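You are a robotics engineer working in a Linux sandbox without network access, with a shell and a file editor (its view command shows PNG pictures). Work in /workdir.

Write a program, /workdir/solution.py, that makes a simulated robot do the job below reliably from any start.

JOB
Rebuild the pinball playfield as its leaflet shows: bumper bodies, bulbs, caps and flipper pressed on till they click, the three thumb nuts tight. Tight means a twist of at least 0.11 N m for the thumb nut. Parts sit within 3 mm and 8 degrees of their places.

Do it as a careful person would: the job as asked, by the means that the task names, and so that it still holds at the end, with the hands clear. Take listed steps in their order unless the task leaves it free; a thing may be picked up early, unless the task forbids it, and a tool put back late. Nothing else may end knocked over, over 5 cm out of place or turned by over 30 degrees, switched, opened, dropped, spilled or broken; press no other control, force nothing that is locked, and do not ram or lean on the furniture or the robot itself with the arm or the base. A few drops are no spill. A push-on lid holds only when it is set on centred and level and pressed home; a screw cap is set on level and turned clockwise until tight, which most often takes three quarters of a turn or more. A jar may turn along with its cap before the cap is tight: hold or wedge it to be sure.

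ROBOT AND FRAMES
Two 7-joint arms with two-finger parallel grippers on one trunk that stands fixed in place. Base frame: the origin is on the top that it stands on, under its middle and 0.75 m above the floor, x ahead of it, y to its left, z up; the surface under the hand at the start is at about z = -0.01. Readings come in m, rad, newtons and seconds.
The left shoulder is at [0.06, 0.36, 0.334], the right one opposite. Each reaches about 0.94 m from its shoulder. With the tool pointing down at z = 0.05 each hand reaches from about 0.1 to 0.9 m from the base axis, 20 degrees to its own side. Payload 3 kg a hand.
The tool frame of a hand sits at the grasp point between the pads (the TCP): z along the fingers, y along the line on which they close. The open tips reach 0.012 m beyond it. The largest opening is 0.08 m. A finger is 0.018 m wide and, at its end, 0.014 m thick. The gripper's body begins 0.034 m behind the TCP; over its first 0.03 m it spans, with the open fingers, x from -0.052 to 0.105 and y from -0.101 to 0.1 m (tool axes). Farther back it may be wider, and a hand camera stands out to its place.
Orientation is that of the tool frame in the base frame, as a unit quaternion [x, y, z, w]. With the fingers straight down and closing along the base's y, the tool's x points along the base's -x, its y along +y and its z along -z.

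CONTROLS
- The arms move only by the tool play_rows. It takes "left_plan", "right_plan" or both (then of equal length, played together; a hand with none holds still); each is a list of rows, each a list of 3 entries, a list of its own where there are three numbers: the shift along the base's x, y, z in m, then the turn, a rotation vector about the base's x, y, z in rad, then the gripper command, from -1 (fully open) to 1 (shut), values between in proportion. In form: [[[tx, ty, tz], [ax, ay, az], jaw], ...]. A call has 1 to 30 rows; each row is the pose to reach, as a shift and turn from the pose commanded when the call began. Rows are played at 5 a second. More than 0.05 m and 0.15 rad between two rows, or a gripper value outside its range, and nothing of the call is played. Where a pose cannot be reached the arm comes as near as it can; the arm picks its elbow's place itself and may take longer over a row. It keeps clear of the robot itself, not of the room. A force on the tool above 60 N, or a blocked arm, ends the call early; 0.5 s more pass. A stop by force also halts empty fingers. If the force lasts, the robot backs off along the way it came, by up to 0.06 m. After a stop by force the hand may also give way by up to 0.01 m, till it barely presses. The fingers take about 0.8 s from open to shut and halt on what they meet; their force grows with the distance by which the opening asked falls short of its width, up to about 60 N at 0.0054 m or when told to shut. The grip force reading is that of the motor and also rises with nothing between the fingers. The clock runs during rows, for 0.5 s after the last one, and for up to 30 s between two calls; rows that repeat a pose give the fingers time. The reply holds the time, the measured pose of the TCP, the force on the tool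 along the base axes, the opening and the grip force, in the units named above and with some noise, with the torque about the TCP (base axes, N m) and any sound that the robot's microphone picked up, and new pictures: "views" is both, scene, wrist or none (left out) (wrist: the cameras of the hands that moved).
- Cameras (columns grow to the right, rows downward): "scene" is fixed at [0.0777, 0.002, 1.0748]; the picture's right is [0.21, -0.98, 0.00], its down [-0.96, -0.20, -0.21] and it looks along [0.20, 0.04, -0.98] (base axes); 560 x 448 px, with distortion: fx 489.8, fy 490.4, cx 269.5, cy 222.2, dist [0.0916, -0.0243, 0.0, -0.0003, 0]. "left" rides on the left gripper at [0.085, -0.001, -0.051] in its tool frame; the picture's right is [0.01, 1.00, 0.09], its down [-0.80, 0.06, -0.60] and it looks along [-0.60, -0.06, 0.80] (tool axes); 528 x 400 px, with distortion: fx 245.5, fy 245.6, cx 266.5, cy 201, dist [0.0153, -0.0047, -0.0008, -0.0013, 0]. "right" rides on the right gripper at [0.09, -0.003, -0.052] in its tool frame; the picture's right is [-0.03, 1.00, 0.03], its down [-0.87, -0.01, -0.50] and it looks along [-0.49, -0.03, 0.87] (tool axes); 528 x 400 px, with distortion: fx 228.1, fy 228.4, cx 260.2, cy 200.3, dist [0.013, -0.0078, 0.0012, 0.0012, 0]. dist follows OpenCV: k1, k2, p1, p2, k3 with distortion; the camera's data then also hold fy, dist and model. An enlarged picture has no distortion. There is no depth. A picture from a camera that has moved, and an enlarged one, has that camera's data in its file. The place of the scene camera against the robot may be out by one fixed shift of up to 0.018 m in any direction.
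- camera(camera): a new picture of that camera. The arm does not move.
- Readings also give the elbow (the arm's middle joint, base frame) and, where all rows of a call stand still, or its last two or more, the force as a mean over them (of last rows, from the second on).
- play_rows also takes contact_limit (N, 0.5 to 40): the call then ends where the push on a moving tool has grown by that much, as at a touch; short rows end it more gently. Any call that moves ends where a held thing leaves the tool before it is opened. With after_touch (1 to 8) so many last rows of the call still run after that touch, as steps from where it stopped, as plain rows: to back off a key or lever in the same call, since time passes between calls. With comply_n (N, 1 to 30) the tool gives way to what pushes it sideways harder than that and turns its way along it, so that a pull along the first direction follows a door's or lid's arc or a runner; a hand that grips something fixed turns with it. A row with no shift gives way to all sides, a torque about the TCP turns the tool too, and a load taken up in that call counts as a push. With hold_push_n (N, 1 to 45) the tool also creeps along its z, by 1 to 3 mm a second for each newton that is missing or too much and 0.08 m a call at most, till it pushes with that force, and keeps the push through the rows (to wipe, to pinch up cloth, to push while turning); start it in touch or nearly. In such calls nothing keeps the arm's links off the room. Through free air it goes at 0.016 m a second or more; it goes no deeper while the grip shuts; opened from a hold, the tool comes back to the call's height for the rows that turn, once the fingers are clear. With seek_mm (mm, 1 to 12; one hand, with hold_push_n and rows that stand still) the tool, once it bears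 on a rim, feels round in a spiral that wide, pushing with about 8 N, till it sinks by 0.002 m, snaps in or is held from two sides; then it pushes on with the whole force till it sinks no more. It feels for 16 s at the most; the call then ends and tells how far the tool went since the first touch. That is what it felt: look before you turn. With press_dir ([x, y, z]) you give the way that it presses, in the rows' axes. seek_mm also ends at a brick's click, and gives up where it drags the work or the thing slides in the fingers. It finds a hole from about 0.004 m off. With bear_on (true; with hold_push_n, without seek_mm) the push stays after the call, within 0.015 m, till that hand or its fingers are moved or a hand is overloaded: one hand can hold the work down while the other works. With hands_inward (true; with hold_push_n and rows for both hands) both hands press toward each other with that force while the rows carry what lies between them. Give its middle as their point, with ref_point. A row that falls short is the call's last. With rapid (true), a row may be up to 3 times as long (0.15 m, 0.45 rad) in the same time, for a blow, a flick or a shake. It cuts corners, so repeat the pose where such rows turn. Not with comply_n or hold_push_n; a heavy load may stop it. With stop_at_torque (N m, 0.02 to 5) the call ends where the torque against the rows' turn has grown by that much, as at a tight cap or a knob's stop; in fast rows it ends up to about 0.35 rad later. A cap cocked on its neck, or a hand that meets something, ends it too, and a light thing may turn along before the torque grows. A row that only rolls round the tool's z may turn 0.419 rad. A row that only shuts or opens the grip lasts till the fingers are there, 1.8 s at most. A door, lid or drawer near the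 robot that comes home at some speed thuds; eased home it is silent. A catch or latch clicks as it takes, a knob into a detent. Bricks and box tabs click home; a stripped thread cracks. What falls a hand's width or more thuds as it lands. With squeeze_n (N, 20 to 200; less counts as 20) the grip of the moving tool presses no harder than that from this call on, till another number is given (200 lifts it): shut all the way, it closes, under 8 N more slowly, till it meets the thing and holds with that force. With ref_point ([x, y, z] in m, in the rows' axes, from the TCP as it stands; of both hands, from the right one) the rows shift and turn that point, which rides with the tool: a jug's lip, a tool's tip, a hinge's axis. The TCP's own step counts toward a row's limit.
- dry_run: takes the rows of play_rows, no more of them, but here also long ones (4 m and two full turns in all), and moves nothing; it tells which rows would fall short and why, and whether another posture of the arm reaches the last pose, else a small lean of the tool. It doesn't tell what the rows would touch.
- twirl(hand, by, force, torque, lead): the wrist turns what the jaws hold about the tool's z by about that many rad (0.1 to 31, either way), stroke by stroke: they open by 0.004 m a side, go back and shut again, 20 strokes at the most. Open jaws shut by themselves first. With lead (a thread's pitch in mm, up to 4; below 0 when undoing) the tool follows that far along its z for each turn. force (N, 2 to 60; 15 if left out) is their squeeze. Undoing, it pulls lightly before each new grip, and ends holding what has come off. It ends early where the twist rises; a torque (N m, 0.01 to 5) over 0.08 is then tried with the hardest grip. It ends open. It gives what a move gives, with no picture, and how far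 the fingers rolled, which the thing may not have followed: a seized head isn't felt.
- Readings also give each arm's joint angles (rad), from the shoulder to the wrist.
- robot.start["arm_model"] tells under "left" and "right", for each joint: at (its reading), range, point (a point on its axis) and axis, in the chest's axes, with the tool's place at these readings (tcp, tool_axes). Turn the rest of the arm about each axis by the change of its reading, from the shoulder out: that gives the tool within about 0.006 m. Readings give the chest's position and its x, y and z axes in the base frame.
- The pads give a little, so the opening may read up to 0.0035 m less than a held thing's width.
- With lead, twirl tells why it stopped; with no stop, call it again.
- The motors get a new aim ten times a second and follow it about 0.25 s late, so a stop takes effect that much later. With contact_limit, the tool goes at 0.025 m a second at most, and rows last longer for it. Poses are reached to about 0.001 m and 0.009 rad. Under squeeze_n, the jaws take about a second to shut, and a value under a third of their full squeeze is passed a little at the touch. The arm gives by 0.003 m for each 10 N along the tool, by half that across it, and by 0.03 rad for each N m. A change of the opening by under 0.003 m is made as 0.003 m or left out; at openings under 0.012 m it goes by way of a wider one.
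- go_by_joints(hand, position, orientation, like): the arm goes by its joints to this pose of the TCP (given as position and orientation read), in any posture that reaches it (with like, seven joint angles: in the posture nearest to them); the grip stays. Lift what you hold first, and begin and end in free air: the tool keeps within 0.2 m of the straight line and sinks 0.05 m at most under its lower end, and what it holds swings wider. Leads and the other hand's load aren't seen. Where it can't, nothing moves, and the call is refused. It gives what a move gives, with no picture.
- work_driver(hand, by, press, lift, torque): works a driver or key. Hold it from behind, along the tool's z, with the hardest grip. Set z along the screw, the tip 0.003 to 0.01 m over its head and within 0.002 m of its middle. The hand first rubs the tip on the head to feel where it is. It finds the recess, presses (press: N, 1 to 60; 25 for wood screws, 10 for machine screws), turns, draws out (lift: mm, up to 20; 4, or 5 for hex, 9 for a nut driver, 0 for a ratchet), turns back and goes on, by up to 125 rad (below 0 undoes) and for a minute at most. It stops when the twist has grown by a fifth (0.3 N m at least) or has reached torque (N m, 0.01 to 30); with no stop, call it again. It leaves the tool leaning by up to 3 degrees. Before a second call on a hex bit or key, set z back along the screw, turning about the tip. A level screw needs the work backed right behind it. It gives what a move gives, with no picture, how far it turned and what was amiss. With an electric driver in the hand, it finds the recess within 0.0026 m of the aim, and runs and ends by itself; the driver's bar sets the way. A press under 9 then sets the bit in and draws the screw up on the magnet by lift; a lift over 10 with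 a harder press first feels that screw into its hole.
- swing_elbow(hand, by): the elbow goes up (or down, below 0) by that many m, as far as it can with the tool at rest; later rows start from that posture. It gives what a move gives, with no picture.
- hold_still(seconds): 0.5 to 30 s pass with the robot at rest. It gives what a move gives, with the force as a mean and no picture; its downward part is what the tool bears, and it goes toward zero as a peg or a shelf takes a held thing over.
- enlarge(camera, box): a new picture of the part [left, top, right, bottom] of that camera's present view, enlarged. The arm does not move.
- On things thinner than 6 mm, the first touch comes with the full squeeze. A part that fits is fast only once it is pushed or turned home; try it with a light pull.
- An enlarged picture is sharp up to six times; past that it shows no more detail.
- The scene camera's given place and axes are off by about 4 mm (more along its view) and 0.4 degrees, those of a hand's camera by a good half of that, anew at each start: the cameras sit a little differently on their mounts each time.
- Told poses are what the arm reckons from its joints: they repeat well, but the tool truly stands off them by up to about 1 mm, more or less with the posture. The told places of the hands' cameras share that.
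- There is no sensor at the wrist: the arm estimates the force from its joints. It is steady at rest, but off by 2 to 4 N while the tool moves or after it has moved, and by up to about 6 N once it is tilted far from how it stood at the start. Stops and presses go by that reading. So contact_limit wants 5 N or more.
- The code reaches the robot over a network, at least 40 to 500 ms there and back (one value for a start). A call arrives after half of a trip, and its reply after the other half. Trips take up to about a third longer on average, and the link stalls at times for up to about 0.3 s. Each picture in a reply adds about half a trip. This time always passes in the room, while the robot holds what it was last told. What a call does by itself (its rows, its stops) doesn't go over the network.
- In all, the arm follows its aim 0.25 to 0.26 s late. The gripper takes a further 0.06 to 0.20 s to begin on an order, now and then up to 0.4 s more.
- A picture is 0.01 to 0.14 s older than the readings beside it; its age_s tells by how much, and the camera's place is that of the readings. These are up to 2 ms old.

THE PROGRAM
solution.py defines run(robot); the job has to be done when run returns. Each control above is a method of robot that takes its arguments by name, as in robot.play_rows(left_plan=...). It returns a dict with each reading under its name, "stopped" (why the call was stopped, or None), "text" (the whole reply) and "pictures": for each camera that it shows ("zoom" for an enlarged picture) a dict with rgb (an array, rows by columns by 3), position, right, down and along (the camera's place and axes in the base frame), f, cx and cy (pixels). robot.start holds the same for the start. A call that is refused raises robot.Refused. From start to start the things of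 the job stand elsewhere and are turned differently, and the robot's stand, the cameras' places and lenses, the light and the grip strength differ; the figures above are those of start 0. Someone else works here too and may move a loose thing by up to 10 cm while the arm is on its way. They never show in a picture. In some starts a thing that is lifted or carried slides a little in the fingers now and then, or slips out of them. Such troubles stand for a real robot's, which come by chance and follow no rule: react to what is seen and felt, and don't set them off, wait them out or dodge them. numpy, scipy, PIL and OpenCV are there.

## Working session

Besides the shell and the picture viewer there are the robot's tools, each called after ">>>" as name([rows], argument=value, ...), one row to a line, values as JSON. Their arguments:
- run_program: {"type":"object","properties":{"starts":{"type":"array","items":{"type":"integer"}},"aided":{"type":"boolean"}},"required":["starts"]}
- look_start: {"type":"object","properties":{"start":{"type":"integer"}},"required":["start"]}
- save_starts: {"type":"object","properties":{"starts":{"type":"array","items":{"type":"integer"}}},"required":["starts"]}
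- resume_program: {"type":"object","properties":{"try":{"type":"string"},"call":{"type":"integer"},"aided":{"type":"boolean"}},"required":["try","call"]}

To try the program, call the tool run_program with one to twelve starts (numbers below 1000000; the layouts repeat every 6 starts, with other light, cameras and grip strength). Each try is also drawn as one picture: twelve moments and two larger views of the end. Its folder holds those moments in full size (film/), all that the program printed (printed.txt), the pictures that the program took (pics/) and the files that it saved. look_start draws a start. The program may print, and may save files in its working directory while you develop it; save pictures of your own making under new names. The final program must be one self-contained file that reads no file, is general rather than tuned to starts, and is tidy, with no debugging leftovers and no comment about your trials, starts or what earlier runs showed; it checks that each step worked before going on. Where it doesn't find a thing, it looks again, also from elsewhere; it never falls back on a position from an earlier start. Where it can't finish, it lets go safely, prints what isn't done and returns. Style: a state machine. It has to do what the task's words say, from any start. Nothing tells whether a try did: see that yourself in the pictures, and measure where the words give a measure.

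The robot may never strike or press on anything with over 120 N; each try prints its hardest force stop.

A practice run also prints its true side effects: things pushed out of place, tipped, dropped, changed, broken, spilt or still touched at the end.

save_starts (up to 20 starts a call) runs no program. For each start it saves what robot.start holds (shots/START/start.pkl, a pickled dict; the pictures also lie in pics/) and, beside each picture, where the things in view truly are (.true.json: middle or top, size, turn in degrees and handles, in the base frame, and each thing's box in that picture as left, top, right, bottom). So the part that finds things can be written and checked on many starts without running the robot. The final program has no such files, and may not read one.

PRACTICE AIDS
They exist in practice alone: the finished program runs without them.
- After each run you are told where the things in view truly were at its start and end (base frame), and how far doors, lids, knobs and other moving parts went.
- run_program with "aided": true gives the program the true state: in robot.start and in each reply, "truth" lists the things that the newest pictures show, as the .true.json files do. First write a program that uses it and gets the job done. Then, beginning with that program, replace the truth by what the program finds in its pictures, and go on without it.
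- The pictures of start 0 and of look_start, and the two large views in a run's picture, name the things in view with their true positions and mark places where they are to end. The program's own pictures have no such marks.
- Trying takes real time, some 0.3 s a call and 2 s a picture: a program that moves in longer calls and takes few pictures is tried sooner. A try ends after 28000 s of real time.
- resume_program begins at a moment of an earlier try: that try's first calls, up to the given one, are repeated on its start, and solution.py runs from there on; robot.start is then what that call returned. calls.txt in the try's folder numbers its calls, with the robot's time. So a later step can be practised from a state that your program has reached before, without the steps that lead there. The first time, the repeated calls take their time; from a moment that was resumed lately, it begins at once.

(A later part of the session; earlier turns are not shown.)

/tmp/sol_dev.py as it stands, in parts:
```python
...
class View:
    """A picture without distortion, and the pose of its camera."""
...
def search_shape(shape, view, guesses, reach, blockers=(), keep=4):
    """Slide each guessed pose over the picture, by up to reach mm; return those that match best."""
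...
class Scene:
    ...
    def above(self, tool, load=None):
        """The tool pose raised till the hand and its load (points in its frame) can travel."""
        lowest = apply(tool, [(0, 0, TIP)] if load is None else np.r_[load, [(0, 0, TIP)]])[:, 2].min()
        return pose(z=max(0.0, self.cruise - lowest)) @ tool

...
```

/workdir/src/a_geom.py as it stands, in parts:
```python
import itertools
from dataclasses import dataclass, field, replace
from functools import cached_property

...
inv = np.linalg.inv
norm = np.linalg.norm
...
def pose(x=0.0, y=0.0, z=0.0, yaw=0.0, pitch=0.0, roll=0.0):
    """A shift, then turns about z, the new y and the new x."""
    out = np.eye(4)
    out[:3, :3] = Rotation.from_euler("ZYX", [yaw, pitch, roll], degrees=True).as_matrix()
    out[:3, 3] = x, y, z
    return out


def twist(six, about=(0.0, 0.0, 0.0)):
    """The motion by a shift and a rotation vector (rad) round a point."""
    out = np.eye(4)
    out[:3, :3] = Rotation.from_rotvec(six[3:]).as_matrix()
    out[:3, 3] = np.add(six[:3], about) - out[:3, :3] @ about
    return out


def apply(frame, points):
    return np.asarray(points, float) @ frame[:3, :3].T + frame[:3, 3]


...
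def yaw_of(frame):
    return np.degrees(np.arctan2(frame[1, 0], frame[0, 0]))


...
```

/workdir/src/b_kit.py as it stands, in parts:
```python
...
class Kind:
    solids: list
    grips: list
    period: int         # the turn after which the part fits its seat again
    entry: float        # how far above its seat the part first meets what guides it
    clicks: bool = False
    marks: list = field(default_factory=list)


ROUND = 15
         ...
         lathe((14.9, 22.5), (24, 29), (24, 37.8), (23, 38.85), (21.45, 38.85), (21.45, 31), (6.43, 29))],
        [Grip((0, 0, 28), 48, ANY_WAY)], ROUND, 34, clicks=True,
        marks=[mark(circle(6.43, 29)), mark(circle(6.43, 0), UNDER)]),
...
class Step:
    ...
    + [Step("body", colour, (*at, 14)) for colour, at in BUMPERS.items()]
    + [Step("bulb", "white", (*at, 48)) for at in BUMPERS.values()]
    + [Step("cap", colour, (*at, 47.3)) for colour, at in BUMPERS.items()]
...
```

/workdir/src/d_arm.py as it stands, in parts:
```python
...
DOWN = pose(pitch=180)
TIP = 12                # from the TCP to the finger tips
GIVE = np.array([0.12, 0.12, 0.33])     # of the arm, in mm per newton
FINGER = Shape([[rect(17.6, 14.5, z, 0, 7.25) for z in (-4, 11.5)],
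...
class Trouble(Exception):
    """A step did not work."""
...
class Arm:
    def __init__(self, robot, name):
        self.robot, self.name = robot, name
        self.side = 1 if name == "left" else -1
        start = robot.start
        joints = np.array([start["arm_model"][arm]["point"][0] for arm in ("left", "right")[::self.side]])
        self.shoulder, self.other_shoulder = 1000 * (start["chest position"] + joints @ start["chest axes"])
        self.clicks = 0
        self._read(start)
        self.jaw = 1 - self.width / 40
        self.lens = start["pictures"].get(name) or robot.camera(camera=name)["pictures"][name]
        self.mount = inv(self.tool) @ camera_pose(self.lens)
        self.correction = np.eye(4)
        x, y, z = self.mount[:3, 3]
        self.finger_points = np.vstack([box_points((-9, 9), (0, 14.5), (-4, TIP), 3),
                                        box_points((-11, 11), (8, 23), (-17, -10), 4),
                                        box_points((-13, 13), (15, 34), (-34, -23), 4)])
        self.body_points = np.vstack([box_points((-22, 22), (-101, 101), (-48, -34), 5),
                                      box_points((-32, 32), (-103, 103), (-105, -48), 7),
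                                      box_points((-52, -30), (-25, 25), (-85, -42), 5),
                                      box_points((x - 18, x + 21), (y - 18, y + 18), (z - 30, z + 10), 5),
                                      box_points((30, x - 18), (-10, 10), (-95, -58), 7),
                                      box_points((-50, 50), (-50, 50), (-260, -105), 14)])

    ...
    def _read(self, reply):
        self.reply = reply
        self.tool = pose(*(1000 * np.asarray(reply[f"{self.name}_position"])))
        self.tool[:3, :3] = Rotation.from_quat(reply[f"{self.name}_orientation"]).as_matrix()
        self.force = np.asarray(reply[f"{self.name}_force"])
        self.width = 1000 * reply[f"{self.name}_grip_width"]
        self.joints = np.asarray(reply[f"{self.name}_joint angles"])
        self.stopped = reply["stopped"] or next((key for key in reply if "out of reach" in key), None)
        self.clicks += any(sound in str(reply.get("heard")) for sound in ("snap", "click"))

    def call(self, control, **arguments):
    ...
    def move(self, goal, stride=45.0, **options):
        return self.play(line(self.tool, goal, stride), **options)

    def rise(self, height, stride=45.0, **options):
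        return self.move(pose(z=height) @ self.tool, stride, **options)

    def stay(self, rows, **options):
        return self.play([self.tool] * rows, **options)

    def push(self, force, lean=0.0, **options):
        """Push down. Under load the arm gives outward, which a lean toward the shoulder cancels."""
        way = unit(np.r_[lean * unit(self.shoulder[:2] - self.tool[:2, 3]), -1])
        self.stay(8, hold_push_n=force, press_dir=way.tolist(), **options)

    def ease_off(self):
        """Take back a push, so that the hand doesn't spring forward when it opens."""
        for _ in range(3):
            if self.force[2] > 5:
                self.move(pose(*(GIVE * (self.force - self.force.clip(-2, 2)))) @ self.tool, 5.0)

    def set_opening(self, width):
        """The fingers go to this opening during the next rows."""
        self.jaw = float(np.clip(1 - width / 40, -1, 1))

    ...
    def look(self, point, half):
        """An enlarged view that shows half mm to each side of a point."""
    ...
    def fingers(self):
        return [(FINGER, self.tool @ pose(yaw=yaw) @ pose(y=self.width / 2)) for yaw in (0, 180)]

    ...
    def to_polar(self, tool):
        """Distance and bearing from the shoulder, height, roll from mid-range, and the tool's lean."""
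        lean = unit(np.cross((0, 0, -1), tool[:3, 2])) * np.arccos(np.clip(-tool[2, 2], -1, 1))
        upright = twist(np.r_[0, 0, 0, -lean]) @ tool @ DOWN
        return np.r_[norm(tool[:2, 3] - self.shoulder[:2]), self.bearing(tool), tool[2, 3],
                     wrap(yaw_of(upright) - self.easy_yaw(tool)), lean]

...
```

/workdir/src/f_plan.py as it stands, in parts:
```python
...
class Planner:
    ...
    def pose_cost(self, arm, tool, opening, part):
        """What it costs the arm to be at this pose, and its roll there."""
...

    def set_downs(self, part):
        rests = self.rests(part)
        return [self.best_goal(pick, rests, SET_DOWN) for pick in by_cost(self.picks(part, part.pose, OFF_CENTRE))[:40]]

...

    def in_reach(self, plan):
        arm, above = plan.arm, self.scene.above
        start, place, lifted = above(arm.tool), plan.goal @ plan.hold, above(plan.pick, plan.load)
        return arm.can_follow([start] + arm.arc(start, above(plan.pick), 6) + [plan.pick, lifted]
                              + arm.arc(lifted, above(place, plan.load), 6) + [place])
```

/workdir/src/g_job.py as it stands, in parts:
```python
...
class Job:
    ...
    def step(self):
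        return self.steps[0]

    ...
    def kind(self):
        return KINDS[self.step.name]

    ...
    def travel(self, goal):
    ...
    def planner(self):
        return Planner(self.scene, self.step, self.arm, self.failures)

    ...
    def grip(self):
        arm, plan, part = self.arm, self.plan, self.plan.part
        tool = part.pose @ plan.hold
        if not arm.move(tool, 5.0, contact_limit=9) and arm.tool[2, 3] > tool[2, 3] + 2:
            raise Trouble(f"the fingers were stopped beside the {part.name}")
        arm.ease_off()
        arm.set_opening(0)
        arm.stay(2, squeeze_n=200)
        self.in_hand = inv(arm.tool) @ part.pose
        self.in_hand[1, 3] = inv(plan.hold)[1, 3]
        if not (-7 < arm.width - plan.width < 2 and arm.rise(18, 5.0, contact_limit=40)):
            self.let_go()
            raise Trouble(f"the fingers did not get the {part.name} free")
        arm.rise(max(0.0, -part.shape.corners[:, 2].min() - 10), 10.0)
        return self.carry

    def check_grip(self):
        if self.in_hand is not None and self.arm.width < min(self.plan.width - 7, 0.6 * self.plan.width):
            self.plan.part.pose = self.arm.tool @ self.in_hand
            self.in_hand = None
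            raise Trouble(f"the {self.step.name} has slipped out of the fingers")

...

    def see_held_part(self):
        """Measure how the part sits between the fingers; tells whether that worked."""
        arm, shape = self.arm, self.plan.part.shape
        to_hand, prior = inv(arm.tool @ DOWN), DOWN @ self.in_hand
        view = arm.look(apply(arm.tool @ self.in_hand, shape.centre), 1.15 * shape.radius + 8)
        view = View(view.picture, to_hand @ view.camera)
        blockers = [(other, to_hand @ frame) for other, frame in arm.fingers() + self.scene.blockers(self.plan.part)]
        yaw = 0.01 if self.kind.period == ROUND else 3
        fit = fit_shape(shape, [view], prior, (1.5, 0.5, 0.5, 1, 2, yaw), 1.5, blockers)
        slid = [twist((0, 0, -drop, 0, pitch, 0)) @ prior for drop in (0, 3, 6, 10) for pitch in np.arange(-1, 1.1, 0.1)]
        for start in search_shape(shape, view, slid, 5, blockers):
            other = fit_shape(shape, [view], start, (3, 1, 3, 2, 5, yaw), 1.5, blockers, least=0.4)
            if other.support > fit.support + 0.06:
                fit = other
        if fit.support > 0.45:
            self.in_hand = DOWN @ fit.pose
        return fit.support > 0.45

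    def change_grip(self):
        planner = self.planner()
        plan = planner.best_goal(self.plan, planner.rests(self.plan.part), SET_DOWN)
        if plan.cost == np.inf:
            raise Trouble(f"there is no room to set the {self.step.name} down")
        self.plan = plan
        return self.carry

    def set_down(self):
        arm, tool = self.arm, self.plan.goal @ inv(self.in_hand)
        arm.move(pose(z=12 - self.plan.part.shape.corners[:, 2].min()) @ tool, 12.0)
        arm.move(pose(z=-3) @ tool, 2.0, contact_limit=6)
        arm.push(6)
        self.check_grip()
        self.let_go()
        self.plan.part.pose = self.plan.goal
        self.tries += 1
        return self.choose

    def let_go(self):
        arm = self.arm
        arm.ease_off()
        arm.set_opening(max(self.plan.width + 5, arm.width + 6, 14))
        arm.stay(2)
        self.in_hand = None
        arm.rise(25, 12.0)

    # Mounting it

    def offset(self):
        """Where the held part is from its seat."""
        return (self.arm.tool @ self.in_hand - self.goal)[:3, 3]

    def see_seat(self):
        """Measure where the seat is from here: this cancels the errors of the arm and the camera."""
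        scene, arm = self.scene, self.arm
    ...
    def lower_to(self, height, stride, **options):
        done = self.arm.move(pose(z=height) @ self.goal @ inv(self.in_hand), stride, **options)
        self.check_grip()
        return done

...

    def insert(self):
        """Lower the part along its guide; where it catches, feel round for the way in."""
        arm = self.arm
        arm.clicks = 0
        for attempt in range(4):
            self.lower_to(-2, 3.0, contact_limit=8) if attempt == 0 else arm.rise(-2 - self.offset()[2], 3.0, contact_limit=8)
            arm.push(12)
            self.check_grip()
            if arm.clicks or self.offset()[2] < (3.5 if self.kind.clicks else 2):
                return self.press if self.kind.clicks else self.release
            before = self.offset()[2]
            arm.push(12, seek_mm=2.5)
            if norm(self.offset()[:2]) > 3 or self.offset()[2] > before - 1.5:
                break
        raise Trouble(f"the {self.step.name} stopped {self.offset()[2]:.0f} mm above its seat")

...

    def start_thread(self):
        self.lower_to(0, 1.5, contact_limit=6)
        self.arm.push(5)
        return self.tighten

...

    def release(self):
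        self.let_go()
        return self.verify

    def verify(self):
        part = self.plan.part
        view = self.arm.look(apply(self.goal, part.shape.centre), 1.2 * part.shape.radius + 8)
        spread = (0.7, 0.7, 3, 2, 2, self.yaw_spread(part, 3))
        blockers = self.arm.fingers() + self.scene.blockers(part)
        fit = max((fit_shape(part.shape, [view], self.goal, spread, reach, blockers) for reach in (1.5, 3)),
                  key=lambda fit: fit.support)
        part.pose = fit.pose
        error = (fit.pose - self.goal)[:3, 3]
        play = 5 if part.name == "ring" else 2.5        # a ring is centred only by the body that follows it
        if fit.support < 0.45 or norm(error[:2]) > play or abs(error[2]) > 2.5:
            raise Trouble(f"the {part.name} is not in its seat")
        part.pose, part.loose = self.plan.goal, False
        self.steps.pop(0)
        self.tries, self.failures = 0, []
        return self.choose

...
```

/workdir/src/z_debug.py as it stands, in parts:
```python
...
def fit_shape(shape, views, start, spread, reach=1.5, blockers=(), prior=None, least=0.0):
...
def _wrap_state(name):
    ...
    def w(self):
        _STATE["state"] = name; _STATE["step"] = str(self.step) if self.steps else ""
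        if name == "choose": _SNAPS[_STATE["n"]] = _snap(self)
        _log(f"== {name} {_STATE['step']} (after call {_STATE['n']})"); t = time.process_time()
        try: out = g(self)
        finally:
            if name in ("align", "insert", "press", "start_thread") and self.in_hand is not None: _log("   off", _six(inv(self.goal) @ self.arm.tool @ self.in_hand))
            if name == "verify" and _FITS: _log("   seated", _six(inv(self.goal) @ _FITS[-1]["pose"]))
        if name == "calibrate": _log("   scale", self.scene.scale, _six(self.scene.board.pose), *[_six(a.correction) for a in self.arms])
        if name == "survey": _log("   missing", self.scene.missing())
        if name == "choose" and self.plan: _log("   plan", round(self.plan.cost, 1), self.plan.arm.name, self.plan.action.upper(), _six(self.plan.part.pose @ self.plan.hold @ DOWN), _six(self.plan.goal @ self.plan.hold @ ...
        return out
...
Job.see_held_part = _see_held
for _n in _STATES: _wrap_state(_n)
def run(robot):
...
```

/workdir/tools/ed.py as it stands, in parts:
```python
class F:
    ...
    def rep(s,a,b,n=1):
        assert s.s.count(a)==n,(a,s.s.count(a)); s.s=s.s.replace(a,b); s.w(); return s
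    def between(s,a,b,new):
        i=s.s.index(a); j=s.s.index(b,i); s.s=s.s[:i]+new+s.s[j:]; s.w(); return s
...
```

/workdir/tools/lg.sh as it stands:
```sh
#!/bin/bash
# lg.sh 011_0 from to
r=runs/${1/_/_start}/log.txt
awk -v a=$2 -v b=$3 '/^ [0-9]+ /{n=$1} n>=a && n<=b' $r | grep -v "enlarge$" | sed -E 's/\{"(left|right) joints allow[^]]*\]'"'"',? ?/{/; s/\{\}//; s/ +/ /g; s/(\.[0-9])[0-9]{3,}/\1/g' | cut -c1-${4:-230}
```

```bash
cd /workdir && tools/lg.sh 014_12 253 316 200
```

```text
 253 t323.3 play_ l (1, [-0.2, -0.1, -6.6]) P [450.8, -145.6, 40.5] F [0.2, -0.4, 2.0] w 24.6 
== grip white bulb at (-75, 42) (after call 253)
 254 t324.5 play_ l (3, [-0.5, 0.4, -13.6]) {'contact_limit': 9} P [450.5, -144.6, 27.0] F [-0.7, -1.5, 1.5] w 24.6 
 255 t325.7 play_ l (2, [0.0, 0.0, 0.0]) {'squeeze_n': 200} P [450.3, -144.6, 26.9] F [-0.5, -1.5, 1.6] w 9.9 
 256 t327.2 play_ l (4, [0.0, 0.0, 18.0]) {'contact_limit': 40} P [449.8, -145.1, 44.5] F [-0.4, -1.1, 0.5] w 9.9 
 257 t328.0 play_ l (1, [0.0, 0.0, 0.0]) P [449.9, -145.1, 44.6] F [-0.3, -0.9, 0.4] w 9.9 
== carry white bulb at (-75, 42) (after call 257)
 258 t330.8 play_ l (11, [-10.6, 260.2, 98.8]) P [439.6, 115.5, 143.5] F [0.2, -0.7, 1.2] w 9.9 
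 fit#93 bulb 0.88 [ 3.19 -0.18 -20.89 -0.03 1.18 0.18] d [-4.86 0.02 3.79 0.62 -4.5 -0.02]
 held True [-0.63 -0.03 0.54 0.39 0.31 -0. ]
== align white bulb at (-75, 42) (after call 259)
 260 t332.3 play_ l (2, [-0.8, 0.8, -21.3]) P [438.9, 115.7, 121.9] F [0.7, 0.8, 2.0] w 9.9 
 261 t333.5 play_ l (3, [-0.1, 0.6, -11.7]) {'contact_limit': 8} P [439.0, 116.6, 110.6] F [1.7, 0.6, 2.8] w 9.9 
 fit#94 bulb 0.85 [ 1.93 -0.18 -19.97 -0.05 0.58 -0.83] d [-3.01 0.25 2.26 0. 0.31 -0. ]
 held True [-0.18 -0.09 0.32 0.07 0.01 0. ]
 fit#95 playfield 0.95 [395.7 45.59 28.41 -93.01 0.05 0. ] d [ 0.2 -0.04 -0.17 0.05 -0.01 -0.02]
 264 t335.5 play_ l (3, [0.1, -0.2, -4.1]) P [439.0, 116.8, 106.5] F [1.9, -0.1, 3.0] w 9.9 
 265 t336.5 play_ l (2, [0.1, -0.4, -2.0]) P [439.3, 116.1, 104.3] F [1.4, 0.0, 2.7] w 9.9 
 off [ 0.27 0.19 10.44 -0.26 0.13 0.05]
== insert white bulb at (-75, 42) (after call 265)
 266 t337.7 play_ l (5, [-0.2, 0.3, -12.4]) {'contact_limit': 8} P [439.2, 116.2, 100.5] F [1.5, -0.4, 1.3] w 9.9 STOP stopped in row 3 (left hand): contact
 267 t339.9 play_ l (8, [0.0, 0.0, 0.0]) {'hold_push_n': 12, 'press_dir': [-0.0, 0.0, -1.0]} P [439.2, 116.0, 95.1] F [0.5, 0.3, 9.0] w 9.9 
 off [ 0.38 0.03 1.24 -0.26 0.05 -0.04]
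== press white bulb at (-75, 42) (after call 267)
 268 t342.1 play_ l (8, [0.0, 0.0, 0.0]) {'hold_push_n': 28, 'press_dir': [-0.1, 0.0, -0.9]} P [439.4, 115.7, 94.8] F [-2.5, 0.8, 30.3] w 9.9 
 269 t344.3 play_ l (8, [0.0, 0.0, 0.0]) {'hold_push_n': 45, 'press_dir': [-0.1, 0.0, -0.9]} P [439.3, 115.0, 91.4] F [-2.1, 1.6, 46.3] w 10.4 {'heard': 'snap'} 
 off [ 1.5 -0.03 -2.45 -0.27 -0.28 0.08]
== release white bulb at (-75, 42) (after call 269)
 270 t345.5 play_ l (3, [-0.0, 0.0, 14.6]) P [438.6, 116.0, 92.8] F [5.6, -5.1, 2.2] w 10.1 {'heard': 'pop'} 
 271 t347.1 play_ l (2, [0.0, 0.0, 0.0]) P [438.7, 116.0, 92.4] F [1.9, -0.6, 1.2] w 16.2 
 272 t348.2 play_ l (3, [0.0, 0.0, 25.0]) P [436.3, 117.8, 117.3] F [-0.2, 0.4, -0.8] w 16.2 
== verify white bulb at (-75, 42) (after call 272)
 fit#96 bulb 1.00 [439.33 115.96 76.62 -78.01 -0.49 0.09] d [-0.21 1.03 2.3 -0.51 -0.18 0. ]
 seated [-1.01 0.01 2.3 -0. -0.53 0.07]
== choose white bulb at (17, 52) (after call 273)
 274 dry every row is in reach
 plan 1.8 left MOUNT [ 448.19 -188.95 26.48 -152.97 -0.07 0.01] [ 444.25 26.81 93.12 -137.99 0. 0. ] cpu 0.1
== approach white bulb at (17, 52) (after call 274)
 275 t352.0 play_ l (14, [11.9, -306.7, 11.1]) P [448.7, -189.3, 128.2] F [0.3, 0.9, -0.1] w 24.1 
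 fit#97 bulb 0.98 [ 448.14 -188.47 8.07 -92.97 0.03 0.01] d [ 0.2 0.1 0.28 0.07 -0.07 0. ]
 277 t354.2 play_ l (7, [-0.6, 0.8, -81.2]) P [448.2, -188.2, 47.1] F [0.6, -0.7, 1.9] w 24.1 
 fit#98 bulb 0.95 [ 448.59 -188.45 8.31 -92.97 0. 0.06] d [ 0.65 0.13 0.52 0.04 -0.12 -0. ]
 279 t355.2 play_ l (1, [0.4, -0.3, -6.9]) P [448.2, -188.6, 40.2] F [0.5, -0.5, 2.5] w 24.1 
== grip white bulb at (17, 52) (after call 279)
 280 t356.4 play_ l (3, [0.4, 0.1, -13.2]) {'contact_limit': 9} P [448.9, -188.6, 26.9] F [0.6, -0.5, 1.7] w 24.1 
 281 t357.8 play_ l (2, [0.0, 0.0, 0.0]) {'squeeze_n': 200} P [448.8, -188.6, 26.9] F [0.7, -0.4, 1.8] w 9.6 
 282 t359.2 play_ l (4, [0.0, 0.0, 18.0]) {'contact_limit': 40} P [448.7, -188.3, 45.1] F [0.7, -1.0, 1.1] w 9.6 
 283 t359.9 play_ l (1, [0.0, 0.0, 0.0]) P [448.6, -188.5, 45.0] F [0.6, -0.8, 1.1] w 9.6 
== carry white bulb at (17, 52) (after call 283)
 284 t362.7 play_ l (10, [-4.4, 215.3, 98.4]) P [444.5, 26.9, 143.0] F [1.1, -0.5, 1.3] w 9.6 
 fit#99 bulb 0.90 [ 1.85 0.33 -19.93 59.96 0.35 0.69] d [-1.92 0.22 1.6 -0.04 -4.76 0. ]
 held True [-0.69 0.35 0.54 -0.03 0.35 -0. ]
== align white bulb at (17, 52) (after call 285)
 286 t364.2 play_ l (2, [0.2, 0.8, -20.9]) P [444.5, 27.2, 122.3] F [0.8, 0.6, 2.6] w 9.6 
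 287 t365.5 play_ l (4, [0.2, 0.5, -12.2]) {'contact_limit': 8} P [445.3, 27.9, 110.0] F [0.3, -0.5, 1.3] w 9.6 
 fit#100 bulb 0.92 [ 2.46 -0.38 -20.29 59.94 0.86 0.86] d [-2.78 0.08 1.84 -0.43 -4.71 -0. ]
 held True [-0.66 -0.69 0.36 0.21 0.47 -0. ]
 fit#101 playfield 0.91 [395.38 45.66 28.51 -93.02 0.06 -0.01] d [-0.11 0.03 -0.07 0.06 0.01 -0.03]
 290 t367.4 play_ l (2, [0.3, -0.2, -3.6]) P [445.1, 27.8, 106.3] F [0.8, -0.4, 1.3] w 9.6 
 291 t368.2 play_ l (1, [0.5, -0.1, -1.9]) P [445.9, 27.8, 104.9] F [0.5, -0.6, 1.6] w 9.6 
 off [-0.07 0.26 11.11 0.28 0. -0.16]
== insert white bulb at (17, 52) (after call 291)
 292 t369.9 play_ l (5, [-0.3, -0.1, -13.1]) {'contact_limit': 8} P [445.6, 27.4, 95.3] F [0.4, -0.4, 2.3] w 9.6 STOP stopped in row 5 (left hand): contact
 293 t372.1 play_ l (8, [0.0, 0.0, 0.0]) {'hold_push_n': 12, 'press_dir': [-0.0, 0.0, -1.0]} P [445.5, 27.1, 95.2] F [-1.7, 1.7, 10.7] w 9.6 
 off [ 0.47 -0.17 1.4 -0.08 0.17 0.17]
== press white bulb at (17, 52) (after call 293)
 294 t374.3 play_ l (8, [0.0, 0.0, 0.0]) {'hold_push_n': 28, 'press_dir': [-0.1, 0.1, -0.9]} P [445.4, 27.1, 95.0] F [-4.2, 4.7, 29.5] w 9.6 
 295 t376.5 play_ l (8, [0.0, 0.0, 0.0]) {'hold_push_n': 45, 'press_dir': [-0.1, 0.1, -0.9]} P [445.5, 27.0, 91.2] F [-3.7, 3.6, 45.3] w 10.1 
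 296 t378.1 play_ l (5, [0.0, 0.0, -3.3]) P [445.5, 27.0, 91.1] F [-6.0, 6.4, 57.0] w 10.1 
 off [ 0.66 0.02 -2.72 -0.19 -0.08 0.79]
!! press: the bulb did not click
== recover white bulb at (17, 52) (after call 296)
 297 t379.4 play_ l (4, [-0.5, 0.5, 18.2]) P [444.7, 27.9, 91.5] F [5.8, -7.7, 5.6] w 10.1 
 298 t380.2 play_ l (1, [0.5, -0.7, 1.2]) P [444.8, 27.9, 91.5] F [4.6, -5.9, 2.6] w 10.1 
 299 t382.6 play_ l (9, [0.0, 0.0, 51.9]) P [443.8, 28.7, 142.7] F [0.9, 0.1, 1.1] w 10.1 
== carry white bulb at (17, 52) (after call 299)
 300 t384.0 play_ l (4, [0.4, -1.9, 0.7]) P [444.1, 27.4, 143.6] F [0.8, -0.3, 1.7] w 10.1 
 fit#102 bulb 0.88 [ 3.36 0.4 -17.53 59.97 1.35 2.08] d [-2.95 0.12 1.96 -0.03 -9.6 -0. ]
 held True [-1.94 0.75 -2.01 0.02 1.71 0. ]
== carry white bulb at (17, 52) (after call 301)
 302 t386.0 play_ l (4, [2.8, 2.4, -1.6]) P [446.4, 29.8, 141.3] F [0.7, -0.6, 1.6] w 10.1 
 fit#103 bulb 0.84 [ 3.56 0.06 -17.45 60. 0.92 2.05] d [-0.74 0.04 0.31 0.35 -5.82 0. ]
 held True [-0.2 -0.35 -0.06 -0.26 -0.22 -0. ]
== align white bulb at (17, 52) (after call 303)
 304 t387.7 play_ l (2, [0.9, -0.2, -21.0]) P [447.4, 29.5, 120.4] F [0.9, 0.8, 1.8] w 10.1 
 305 t389.2 play_ l (4, [-0.1, 0.1, -12.1]) {'contact_limit': 8} P [447.2, 29.5, 108.7] F [0.5, 0.3, 1.3] w 10.1 
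 fit#104 bulb 0.90 [ 3.13 0.18 -17.25 60. 0.54 2.07] d [-0.52 -0.41 0.47 0.43 -5.77 0.01]
 held True [ 0.24 0.07 -0.06 -0.44 -0.06 0. ]
 fit#105 playfield 0.90 [395.52 45.49 28.35 -93. 0.05 -0.02] d [ 0.03 -0.14 -0.24 0.05 0.02 -0.02]
 308 t391.3 play_ l (3, [-0.0, -0.3, -4.7]) P [447.9, 29.4, 104.4] F [0.0, 0.1, 1.5] w 10.1 
 309 t392.3 play_ l (2, [-0.7, -0.2, -2.4]) P [446.7, 29.6, 101.4] F [0.0, -0.9, 0.8] w 10.1 
 off [-0.49 -0.37 10. 0.32 0.04 0.05]
== insert white bulb at (17, 52) (after call 309)
 310 t393.7 play_ l (5, [0.5, -0.4, -12.0]) {'contact_limit': 8} P [447.1, 28.5, 97.4] F [0.2, -1.2, 1.4] w 10.1 STOP stopped in row 4 (left hand): contact
 311 t395.9 play_ l (8, [0.0, 0.0, 0.0]) {'hold_push_n': 12, 'press_dir': [-0.0, 0.0, -1.0]} P [447.8, 28.2, 97.7] F [-0.7, -0.6, 11.7] w 10.1 
 312 t400.0 play_ l (8, [0.0, 0.0, 0.0]) {'hold_push_n': 12, 'press_dir': [-0.0, 0.0, -1.0], 'seek_mm': 2.5} P [445.4, 28.3, 91.8] F [0.6, -1.6, 4.2] w 10.1 {'the left tool went since the first touch'
 313 t401.2 play_ l (1, [0.0, 0.0, -2.4]) {'contact_limit': 8} P [445.3, 28.2, 91.8] F [0.4, -1.2, 3.1] w 10.1 STOP stopped in row 1 (left hand): contact
 314 t403.4 play_ l (8, [0.0, 0.0, 0.0]) {'hold_push_n': 12, 'press_dir': [-0.0, 0.0, -1.0]} P [445.3, 28.2, 91.6] F [-1.4, 1.1, 10.8] w 10.1 
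 off [ 0.74 -1.88 0.19 0.07 -0.46 0.6 ]
== press white bulb at (17, 52) (after call 314)
 315 t405.6 play_ l (8, [0.0, 0.0, 0.0]) {'hold_push_n': 28, 'press_dir': [-0.1, 0.1, -0.9]} P [445.3, 28.1, 91.3] F [-3.8, 3.7, 29.2] w 10.1 
 316 t407.7 play_ l (8, [0.0, 0.0, 0.0]) {'hold_push_n': 45, 'press_dir': [-0.1, 0.1, -0.9]} P [445.6, 28.0, 91.2] F [-5.7, 5.8, 45.9] w 10.1 
```

```bash
cd /workdir && cat tools/rv.py | head -60; ls runs/014_start12; cat runs/014_start12/printed.txt | head -20; ls runs/014_start12/film | head -20
```

```text
from dev import *
import os
class Run:
    def __init__(s,name):
        s.d=glob.glob(f'/workdir/runs/{name}')[0]; D=pickle.load(open(s.d+'/dbg.pkl','rb')); s.fits,s.snaps=D['fits'],D['snaps']; s.meta=D.get('pics')
        ns=[int(l.split()[0]) for l in open(s.d+'/log.txt') if l.strip().endswith('enlarge')]
        fs=sorted(glob.glob(s.d+'/pics/*_zoom.png'),key=lambda f:int(os.path.basename(f).split('_')[0]))
        if len(fs)>len(ns): fs=fs[-len(ns):]
        s.file=dict(zip(ns,fs)); s._sh={}
    def pic(s,n):
        f=s.file[n]; p=dict(s.meta[n]) if s.meta else json.load(open(f[:-3]+'json')); p['rgb']=cv2.imread(f)[...,::-1].copy(); p['n']=n; return p
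    def views(s,i): return [View(s.pic(n),c) for n,c in s.fits[i]['views']]
    def shape(s,name,S):
        if (name,S) not in s._sh:
            s._sh[name,S]=FINGER if name=='finger' else Shape(*playfield(),S) if name=='playfield' else Shape(TRAY,(),S) if name=='tray' else Shape(LEAFLET,(),S) if name=='leaflet' else Shape(KINDS[name].solids,KINDS[name].marks,S)
        return s._sh[name,S]
    def blockers(s,i): f=s.fits[i]; return [(s.shape(n,f['scale']),T) for n,T in f['blockers']]
    def show(s,i,T=None,raw=False,j=-1):
        f=s.fits[i]; v=s.views(i)[j]
        im=v.rgb.copy() if raw else draw(v,[(s.shape(f['name'],f['scale']),f['pose'] if T is None else T)],s.blockers(i))
        cv2.putText(im,f"{s.d.split('/')[-1]} #{i} {f['name']} {f['state']} {f['support']:.2f}",(4,14),0,.45,(255,255,255),2); cv2.putText(im,f"{s.d.split('/')[-1]} #{i} {f['name']} {f['state']} {f['support']:.2f}",(4,14),0,.45,(0,0,0),1)
        return im
def grid(ims,cols=3,k=1.0,out='/tmp/v.png'):
    ims=[cv2.resize(im,(int(528*k),int(400*k)),interpolation=cv2.INTER_AREA) for im in ims]
    while len(ims)%cols: ims.append(0*ims[0])
    cv2.imwrite(out,np.vstack([np.hstack(ims[i:i+cols]) for i in range(0,len(ims),cols)])[...,::-1])
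if __name__=='__main__':
    # rv.py RUN items... (12 = fit, 12r = raw, c12 = call picture) [RUN items...] [k=0.7] [cols=3]
    ims=[];o=dict(k=1,cols=3)
    for a in sys.argv[1:]:
        if '=' in a: o[a.split('=')[0]]=float(a.split('=')[1])
        elif '_' in a: R=Run(a.replace('_','_start'))
        elif a[0]=='c': ims.append(R.pic(int(a[1:]))['rgb'])
        else: ims.append(R.show(int(a.rstrip('rf')),raw=a.endswith('r'),j=0 if 'f' in a else -1))
    grid(ims,min(len(ims),int(o['cols'])),o['k'])
calls.txt
dbg.pkl
film
film.png
log.txt
pics
printed.txt
solution.py
[296] press: the bulb did not click
[317] press: the bulb did not click
[335] press: the bulb did not click
[350] approach: the bulb is not where it was
[525] no white bulb was found
[527] not done: white bulb at (17, 52)
calls 527 t 637.5 cpu 59
00_0s.png
01_27s.png
02_73s.png
03_95s.png
04_124s.png
05_158s.png
06_213s.png
07_269s.png
08_334s.png
09_413s.png
10_542s.png
11_637s.png
```

```bash
cd /workdir/tools && python3 rv.py 014_12 93 94r 100 96 014_15 c$(grep -A3 "== carry white bulb at (17" ../runs/014_start15/log.txt | grep enlarge | head -1 | awk '{print $1}') 014_16 c$(grep -A3 "== carry white bulb at (-75" ../runs/014_start16/log.txt | grep enlarge | head -1 | awk '{print $1}') k=0.8; cat /tmp/b5.py | head -50; cat dev.py
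```

```text
import sys; sys.path.insert(0,'/workdir/tools')
from rv import *
from bundle import bundle
import inspect
def defaults(f): return {k:v.default for k,v in inspect.signature(f).parameters.items()}
def bulb(pr=2.9,pl=9.5,tr=2.2,tl=1,c=.7,h1=11.5,r2=4.5,h2=15.05,r3=2.5,h3=16.9,H=18,R=6):
    return [lathe((tr,-pl),(pr,tl-pl),(pr,0)),lathe((R-c,0),(R,c),(R,h1),(r2,h2),(r3,h3),(.1,H))],[]
def target(tw=16.6,td=6.1,tl=11.6):
    return [block(27.6,9.8,0,31.3),block(tw,td,-tl,0)],KINDS['target'].marks
def ring(tr=1,rl=51.6,tl=2.3,rr=2.3):
    return [KINDS['ring'].solids[0]]+[lathe((tr,-rl),(rr,tl-rl),(rr,0),at=(x,0)) for x in(-21.5,21.5)],[]
Rs=[Run(f'011_start{i}') for i in(0,1,3,4)]
ims=[]
for name in('bulb','target','ring'):
    G=[]
    for R in Rs:
        k=0
        for i,f in enumerate(R.fits):
            if f['name']==name and f['state'] in('carry','align'):
                if f['state']=='carry': T=f['prior']; k+=1
                if k>2 or (R is Rs[3] and name=='bulb' and k>1): continue
                G.append(dict(views=R.views(i),T=T.copy(),T0=T.copy(),S=f['scale'],blockers=R.blockers(i),stiff=[5,5,10,1e5,1e5,1e4]))
    fn=globals()[name]; print(name,len(G),end=' '); p=bundle(fn,defaults(fn),G,1,reaches=(1.5,1.5,1,1,.7,.5,.4,.3,.3),sig=1)
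    for g in G: print('   ',six(inv(g['T0'])@g['T']))
    ims+=[draw(g['views'][0],[(Shape(*fn(**p),g['S']),g['T'])],g['blockers']) for g in (G[:8] if name=='bulb' else G[:2])]
grid(ims,4,.7)
import sys,pickle,glob,json,time; sys.path.insert(0,'/workdir/tools')
from u import tile,save
import numpy as np
np.set_printoptions(precision=2,suppress=True,linewidth=170)
_src=''.join(open(f).read() for f in sorted(glob.glob('/workdir/src/[0a-y]_*.py')))
open('/tmp/sol_dev.py','w').write(_src); sys.path.insert(0,'/tmp')
from sol_dev import *
def told(p):
    T=np.eye(4); T[:3,:3]=Rotation.from_matrix(np.array([p['right'],p['down'],p['along']]).T).as_matrix(); T[:3,3]=np.array(p['position'])*1000; return T
def toolT(p):
    T=np.eye(4); T[:3,:3]=Rotation.from_quat(p['Q']).as_matrix(); T[:3,3]=np.array(p['P'])*1000; return T
def draw(v,items,blockers=(),k=1):
    im=cv2.resize(v.rgb,None,fx=k,fy=k,interpolation=cv2.INTER_CUBIC) if k!=1 else v.rgb.copy()
    for sh,T in items:
        P,uv,n=v.outline(sh,T,blockers)
        if not len(P): continue
        z=v.pixels_per_mm(P.mean(0))
        o=v.nearest_edges(uv,n,3)
        for q,e in zip(uv,o):
            x,y=np.round((q+.5)*k-.5).astype(int)
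            im[y:y+2,x:x+2]=(0,255,0) if abs(e)<2.5*np.hypot(.4,.07*z) else (255,0,255)
    return im
def six(T): return np.r_[T[:3,3],Rotation.from_matrix(T[:3,:3]).as_euler('ZYX',degrees=True)]
```

View /tmp/v.png

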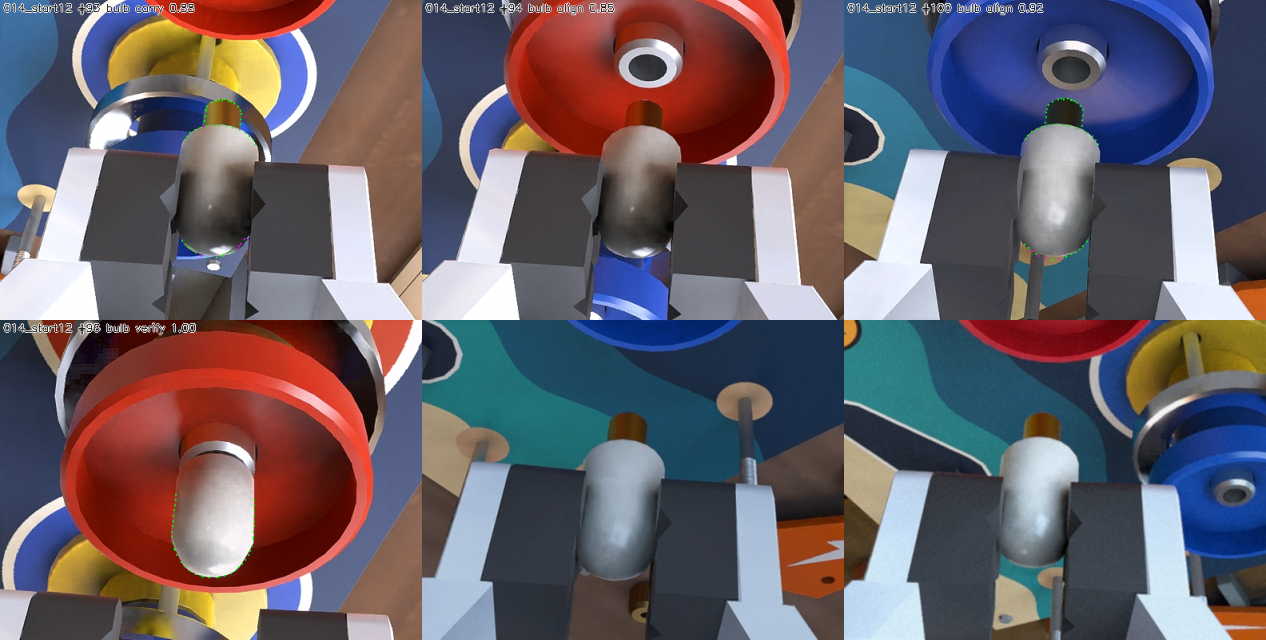

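```bash
cd /workdir && cat tools/ed.py tools/build.py; cat tools/offline.py | head -70; ls shots | tr '\n' ' '; grep -n "dry" runs/014_start14/log.txt | tail -12 | cut -c1-260
```

```text
class F:
    def __init__(s,p): s.p='/workdir/src/'+p; s.s=open(s.p).read()
    def rep(s,a,b,n=1):
        assert s.s.count(a)==n,(a,s.s.count(a)); s.s=s.s.replace(a,b); s.w(); return s
    def between(s,a,b,new):
        i=s.s.index(a); j=s.s.index(b,i); s.s=s.s[:i]+new+s.s[j:]; s.w(); return s
    def w(s): open(s.p,'w').write(s.s)
#!/usr/bin/env python3
"""build.py [final] [hook=file] [resume=run:call]"""
import sys,glob,re,pickle,zlib,base64
a=dict(x.split('=') if '=' in x else (x,1) for x in sys.argv[1:])
src=''.join(open(f).read() for f in sorted(glob.glob('/workdir/src/[0a-y]_*.py')))
if 'final' not in a:
    job=src[src.index('class Job'):]
    defs=set(re.findall(r'    def (\w+)\(self\):',job))-set(re.findall(r'@property\n    def (\w+)',job))
    states=sorted(d for d in defs if re.search(r'self\.%s\b(?!\()'%d,job))
    res=''
    if 'resume' in a:
        run,n=a['resume'].split(':'); res=base64.b64encode(zlib.compress(pickle.dumps(pickle.load(open(glob.glob(f'/workdir/runs/{run}*/dbg.pkl')[0],'rb'))['snaps'][int(n)]))).decode()
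    src+=f'\n_STATES={states}\n_RESUME="{res}"\n'+(open(a['hook']).read() if 'hook' in a else 'def _HOOK(job): pass\n')+open('/workdir/src/z_debug.py').read()
open('/workdir/solution.py','w').write(src); print(len(src.split('\n')),'lines')
from maps import *
class FakeRobot:
    Refused=RuntimeError
    def __init__(s,st): s.start=dict(st); s.start['pictures']={h:dict(p,rgb=np.zeros((400,528,3),np.uint8)) for h,p in st['pictures'].items()}
def load(run,n=None):
    R=Run(run.replace('_','_start')); s=R.snaps[min(R.snaps) if n is None else n]; r=FakeRobot(s['start']); arms=[Arm(r,'left'),Arm(r,'right')]
    for a in arms: a.tool=a.from_polar((420,25*a.side,360,20*a.side,0,0,0))
    return scene_of(s,arms),s
def pitch_of(p): return np.degrees(np.arcsin(p.hold[2,0]))
def simulate(sc,steps,verbose=True):
    out=[];act=sc.arms[0]
    for st in steps:
        for k in range(5):
            if not sc.spares(st): break
            t=time.time(); p=next(Planner(sc,st,act,[]).plans(),None)
            if p is None: out.append(f'{st.name}:NONE'); part=sc.spares(st)[0]; part.pose=sc.on_board(st.seat); part.loose=False; break
            if p.cost>4 or p.action!=MOUNT: out.append(f'{st.name}:{p.arm.name[0]}{p.cost:.0f}/p{pitch_of(p):.0f}'+('' if p.action==MOUNT else '/'+p.action.upper())+f'/{time.time()-t:.0f}s')
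            act=p.arm; p.part.pose=p.goal
            if p.action==DRAG: p.part.pose=pose(*p.goal[:2,3],sc.table,yaw_of(p.goal)); out[-1]+=str(six(inv(sc.board.pose)@p.goal)[:2].round())
            if p.action==MOUNT: p.part.loose=False; break
    return out
if __name__=='__main__':
    for k in range(6):
        sc,s=load(f'011_{k}')
        if k==3: sc.things.append(Thing('nut',sc.shapes['nut'],pose(275,-61,sc.table),'brass',True))
        print(k,*simulate(sc,LEAFLET_STEPS))
0 1 10 11 2 3 4 5 6 7 8 9 290: 195 dry right hand would fall short: row 8 (row 8: the arm would meet the robot's body; short by 0.033 m and 0.0 rad; another posture of the arm reaches the last pose)
291: 196 dry right hand would fall short: row 7, 8, 9 (row 7: the arm would meet the other arm; short by 0.044 m and 0.087 rad; another posture of the arm reaches the last pose)
292: 197 dry right hand would fall short: row 7, 8, 9, 10 (row 7: the arm would meet the other arm; short by 0.067 m and 0.175 rad; another posture of the arm reaches the last pose)
298: 200 dry right hand would fall short: row 7, 8, 9 (row 7: the arm would meet the other arm; short by 0.022 m and 0.052 rad; another posture of the arm reaches the last pose)
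299: 201 dry right hand would fall short: row 7, 8, 9 (row 7: the arm would meet the other arm; short by 0.033 m and 0.07 rad; another posture of the arm reaches the last pose)
300: 202 dry right hand would fall short: row 7, 8, 9, 10 (row 7: the arm would meet the other arm; short by 0.056 m and 0.122 rad; another posture of the arm reaches the last pose)
301: 203 dry right hand would fall short: row 7, 8, 9 (row 7: the arm would meet the other arm; short by 0.011 m and 0.017 rad; another posture of the arm reaches the last pose)
302: 204 dry right hand would fall short: row 8 (row 8: the arm would meet the robot's body; short by 0.034 m and 0.0 rad; another posture of the arm reaches the last pose)
303: 205 dry right hand would fall short: row 7, 8, 9 (row 7: the arm would meet the other arm; short by 0.067 m and 0.157 rad; another posture of the arm reaches the last pose)
304: 206 dry right hand would fall short: row 8 (row 8: the arm would meet the robot's body; short by 0.034 m and 0.0 rad; another posture of the arm reaches the last pose)
305: 207 dry right hand would fall short: row 7, 8, 9 (row 7: the arm would meet the other arm; short by 0.044 m and 0.087 rad; another posture of the arm reaches the last pose)
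306: 208 dry right hand would fall short: row 7, 8, 9, 10 (row 7: the arm would meet the other arm; short by 0.067 m and 0.175 rad; another posture of the arm reaches the last pose)
```

```bash
cd /workdir && cp -r src /tmp/src_014 && cat > /tmp/e1.py <<'EOF'
import sys; sys.path.insert(0,'/workdir/tools')
from ed import F
a=F('d_arm.py')
a.rep("GIVE = np.array([0.12, 0.12, 0.33])     # of the arm, in mm per newton","GIVE = 0.3              # of the arm along the tool, in mm per newton")
a.rep("""        self.clicks = 0
        self._read(start)
        self.jaw = 1 - self.width / 40
""","""        self.clicked = False
        self._read(start)
        self.set_opening(self.width)
""")
a.rep("""        self.clicks += any(sound in str(reply.get("heard")) for sound in ("snap", "click"))
""","""        for sound in re.findall("snap|click|pop", str(reply.get("heard"))):
            self.clicked = sound != "pop"
""")
a.rep("""        for _ in range(3):
            if self.force[2] > 5:
                self.move(pose(*(GIVE * (self.force - self.force.clip(-2, 2)))) @ self.tool, 5.0)
""","""        for _ in range(3):
            if self.force[2] > 6:
                self.rise(GIVE * (self.force[2] - 4), 5.0)
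""")
F('a_geom.py').rep("import itertools\n","import itertools\nimport re\n")
k=F('b_kit.py')
k.rep("""    clicks: bool = False
    marks""","""    clicks: bool = False
    hollow: float = 0   # the opening at which the finger tips bear on its top
    marks""")
k.rep("ROUND, 34, clicks=True,","ROUND, 34, clicks=True, hollow=32,")
k.rep('Step("bulb", "white", (*at, 48))','Step("bulb", "white", (*at, 48.5))')
p=F('f_plan.py')
p.rep("""    def in_reach(self, plan):""","""    def pressing_pose(self, arm, part, opening):
        \"\"\"The easiest upright pose of the tool with the finger tips on top of a part.\"\"\"
        def cost(tool):
            room, roll = self.pose_cost(arm, tool, opening, part)
            return room + abs(roll - arm.to_polar(arm.tool)[3]) / 200

        top = apply(part.pose, (0, 0, part.shape.top + TIP))
        return min((pose(*top, yaw_of(arm.tool @ DOWN) + turn) @ DOWN for turn in range(0, 360, 15)), key=cost)

    def in_reach(self, plan):""")
j=F('g_job.py')
j.rep("""        self.in_hand[1, 3] = inv(plan.hold)[1, 3]
""","""        self.in_hand[1, 3] = inv(plan.hold)[1, 3]
        plan.hold = inv(self.in_hand)
""")
j.between("    def see_held_part","    def change_grip",'''    def see_held_part(self):
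        """Measure how the part sits between the fingers; tells whether that worked."""
        arm, shape = self.arm, self.plan.part.shape
        to_hand, prior = inv(arm.tool @ DOWN), DOWN @ inv(self.plan.hold)
        view = arm.look(apply(arm.tool @ self.in_hand, shape.centre), 1.15 * shape.radius + 8)
        view = View(view.picture, to_hand @ view.camera)
        blockers = [(other, to_hand @ frame) for other, frame in arm.fingers() + self.scene.blockers(self.plan.part)]
        yaw = 0.01 if self.kind.period == ROUND else 3
        fits = [fit_shape(shape, [view], prior, (self.plan.width / 30, 0.5, 0.5, 1, 2, yaw), 1.5, blockers)]
        slid = [twist((0, 0, -drop, 0, pitch, 0)) @ prior for drop in (0, 3, 6, 10) for pitch in np.arange(-1, 1.1, 0.1)]
        fits += [fit_shape(shape, [view], start, (2, 1, 3, 2, 5, yaw), 1.5, blockers, least=0.4)
                 for start in search_shape(shape, view, slid, 5, blockers)]
        fit = max(fits, key=lambda fit: fit.support + 0.06 * (fit is fits[0]) - norm((fit.pose - prior)[:3, 3]) / 50)
        if fit.support > 0.45:
            self.in_hand = DOWN @ fit.pose
        return fit.support > 0.45

''')
j.between("    def set_down","    # Mounting it",'''    def set_down(self):
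        self.goal = self.plan.goal
        self.lower_to(12 - self.plan.part.shape.corners[:, 2].min(), 12.0)
        self.sink_in()
        self.let_go()
        self.tries += 1
        return self.choose

    def let_go(self):
        arm = self.arm
        arm.ease_off()
        self.plan.part.pose, self.in_hand = arm.tool @ self.in_hand, None
        arm.set_opening(max(self.plan.width + 5, arm.width + 6, 14))
        arm.stay(2)
        arm.rise(25, 12.0)

''')
j.between("    def insert","    def start_thread",'''    def sink_in(self):
        """Lower the part along its guide; where it catches, feel round for the way in."""
        arm = self.arm
        self.lower_to(-2, 3.0, contact_limit=8)
        for _ in range(4):
            arm.push(12)
            self.check_grip()
            height = self.offset()[2]
            if height < (3.5 if self.kind.clicks else 2):
                return
            arm.push(12, seek_mm=2.5)
            if norm(self.offset()[:2]) > 3 or self.offset()[2] > height - 1.5:
                break
            arm.rise(-2 - self.offset()[2], 3.0, contact_limit=8)
        raise Trouble(f"the {self.step.name} stopped {self.offset()[2]:.0f} mm above its place")

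    def insert(self):
        self.arm.clicked = False
        self.sink_in()
        self.let_go()
        return self.press if self.kind.clicks and not self.arm.clicked else self.verify

    def press(self):
        """Press the part home with the finger tips: in the grip it may slide before it clicks."""
        arm, opening = self.arm, self.kind.hollow * self.scene.scale
        self.plan.part.pose = self.goal
        tool = self.planner().pressing_pose(arm, self.plan.part, opening)
        self.travel(self.scene.above(tool))
        arm.set_opening(opening)
        arm.stay(1)
        arm.move(pose(z=10) @ tool, 10.0)
        arm.move(pose(z=-3) @ tool, 3.0, contact_limit=6)
        arm.push(12)
        if arm.tool[2, 3] < tool[2, 3] + 5:
            for force in (28, 45):
                if not arm.clicked:
                    arm.push(force, lean=0.22)
            if not arm.clicked:
                arm.rise(-GIVE * 10, 0.7)
        arm.ease_off()
        arm.rise(20, 10.0)
        arm.set_opening(self.plan.width + 15)
        arm.stay(1)
        if not arm.clicked:
            raise Trouble(f"the {self.step.name} did not click")
        return self.verify

''')
j.between("    def release","    def verify","")
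EOF
python3 /tmp/e1.py && sed -i 's/if name in ("align", "insert", "press", "start_thread")/if name in ("align", "sink_in", "start_thread")/' src/z_debug.py && python3 - <<'EOF'
import re
s=open('/workdir/src/z_debug.py').read()
s=s.replace("for _n in _STATES: _wrap_state(_n)","for _n in _STATES + ['sink_in']: _wrap_state(_n)")
open('/workdir/src/z_debug.py','w').write(s)
EOF
cat tools/st.py; python3 tools/build.py
```

```text
#!/usr/bin/env python3
"""st.py RUN... [name=bulb]: one line per mounting"""
import sys,re,glob
import numpy as np
o=dict(a.split('=') for a in sys.argv[1:] if '=' in a)
num=lambda s:[float(x) for x in re.findall(r'-?\d+\.?\d*',s)]
f=lambda v:'('+' '.join('%.1f'%x for x in v)+')'
for a in [a for a in sys.argv[1:] if '=' not in a]:
  for d in sorted(glob.glob('/workdir/runs/'+(a.replace('_','_start') if '_' in a else a+'_*'))):
    out=[];cur=None;st=''
    for l in open(d+'/log.txt'):
        if l.startswith('== '):
            w=l.split(); st=w[1]
            if st=='approach': cur=[w[3],l.split()[-1][:-1]]; out.append(cur)
        elif cur is None: continue
        elif l.startswith('!!') and 'not done' not in l: cur.append('!'+l[3:40].strip())
        elif l.startswith('    fit'): sup=l.split()[2]; nm=l.split()[1]; dd=num(l.split(' d ')[1]); pass
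        elif l.startswith('   held'): (st=='carry' or max(map(abs,num(l)))>1.5) and cur.append('hand '+sup+f(num(l)))
        elif l.startswith('   off') and st!='align': cur.append(st[:3]+f(num(l)[:3]))
        elif l.startswith('   seated'): cur.append('seat '+sup+f(num(l)))
        elif 'seek_mm' in l: cur.append('SEEK')
        if 'heard' in l: cur.append(re.search(r"heard': '([^']*)",l)[1][:12]+(re.search(r"hold_push_n': (\d+)",l) or ['',''])[1])
    for c in out:
        if c[0] in o.get('name',c[0]): print(d.split('start')[-1],' '.join(c).replace('-0.0','0').replace('0.0','0').replace('(0.','(.').replace(' 0.',' .').replace('-0.','-.'))
1653 lines
```

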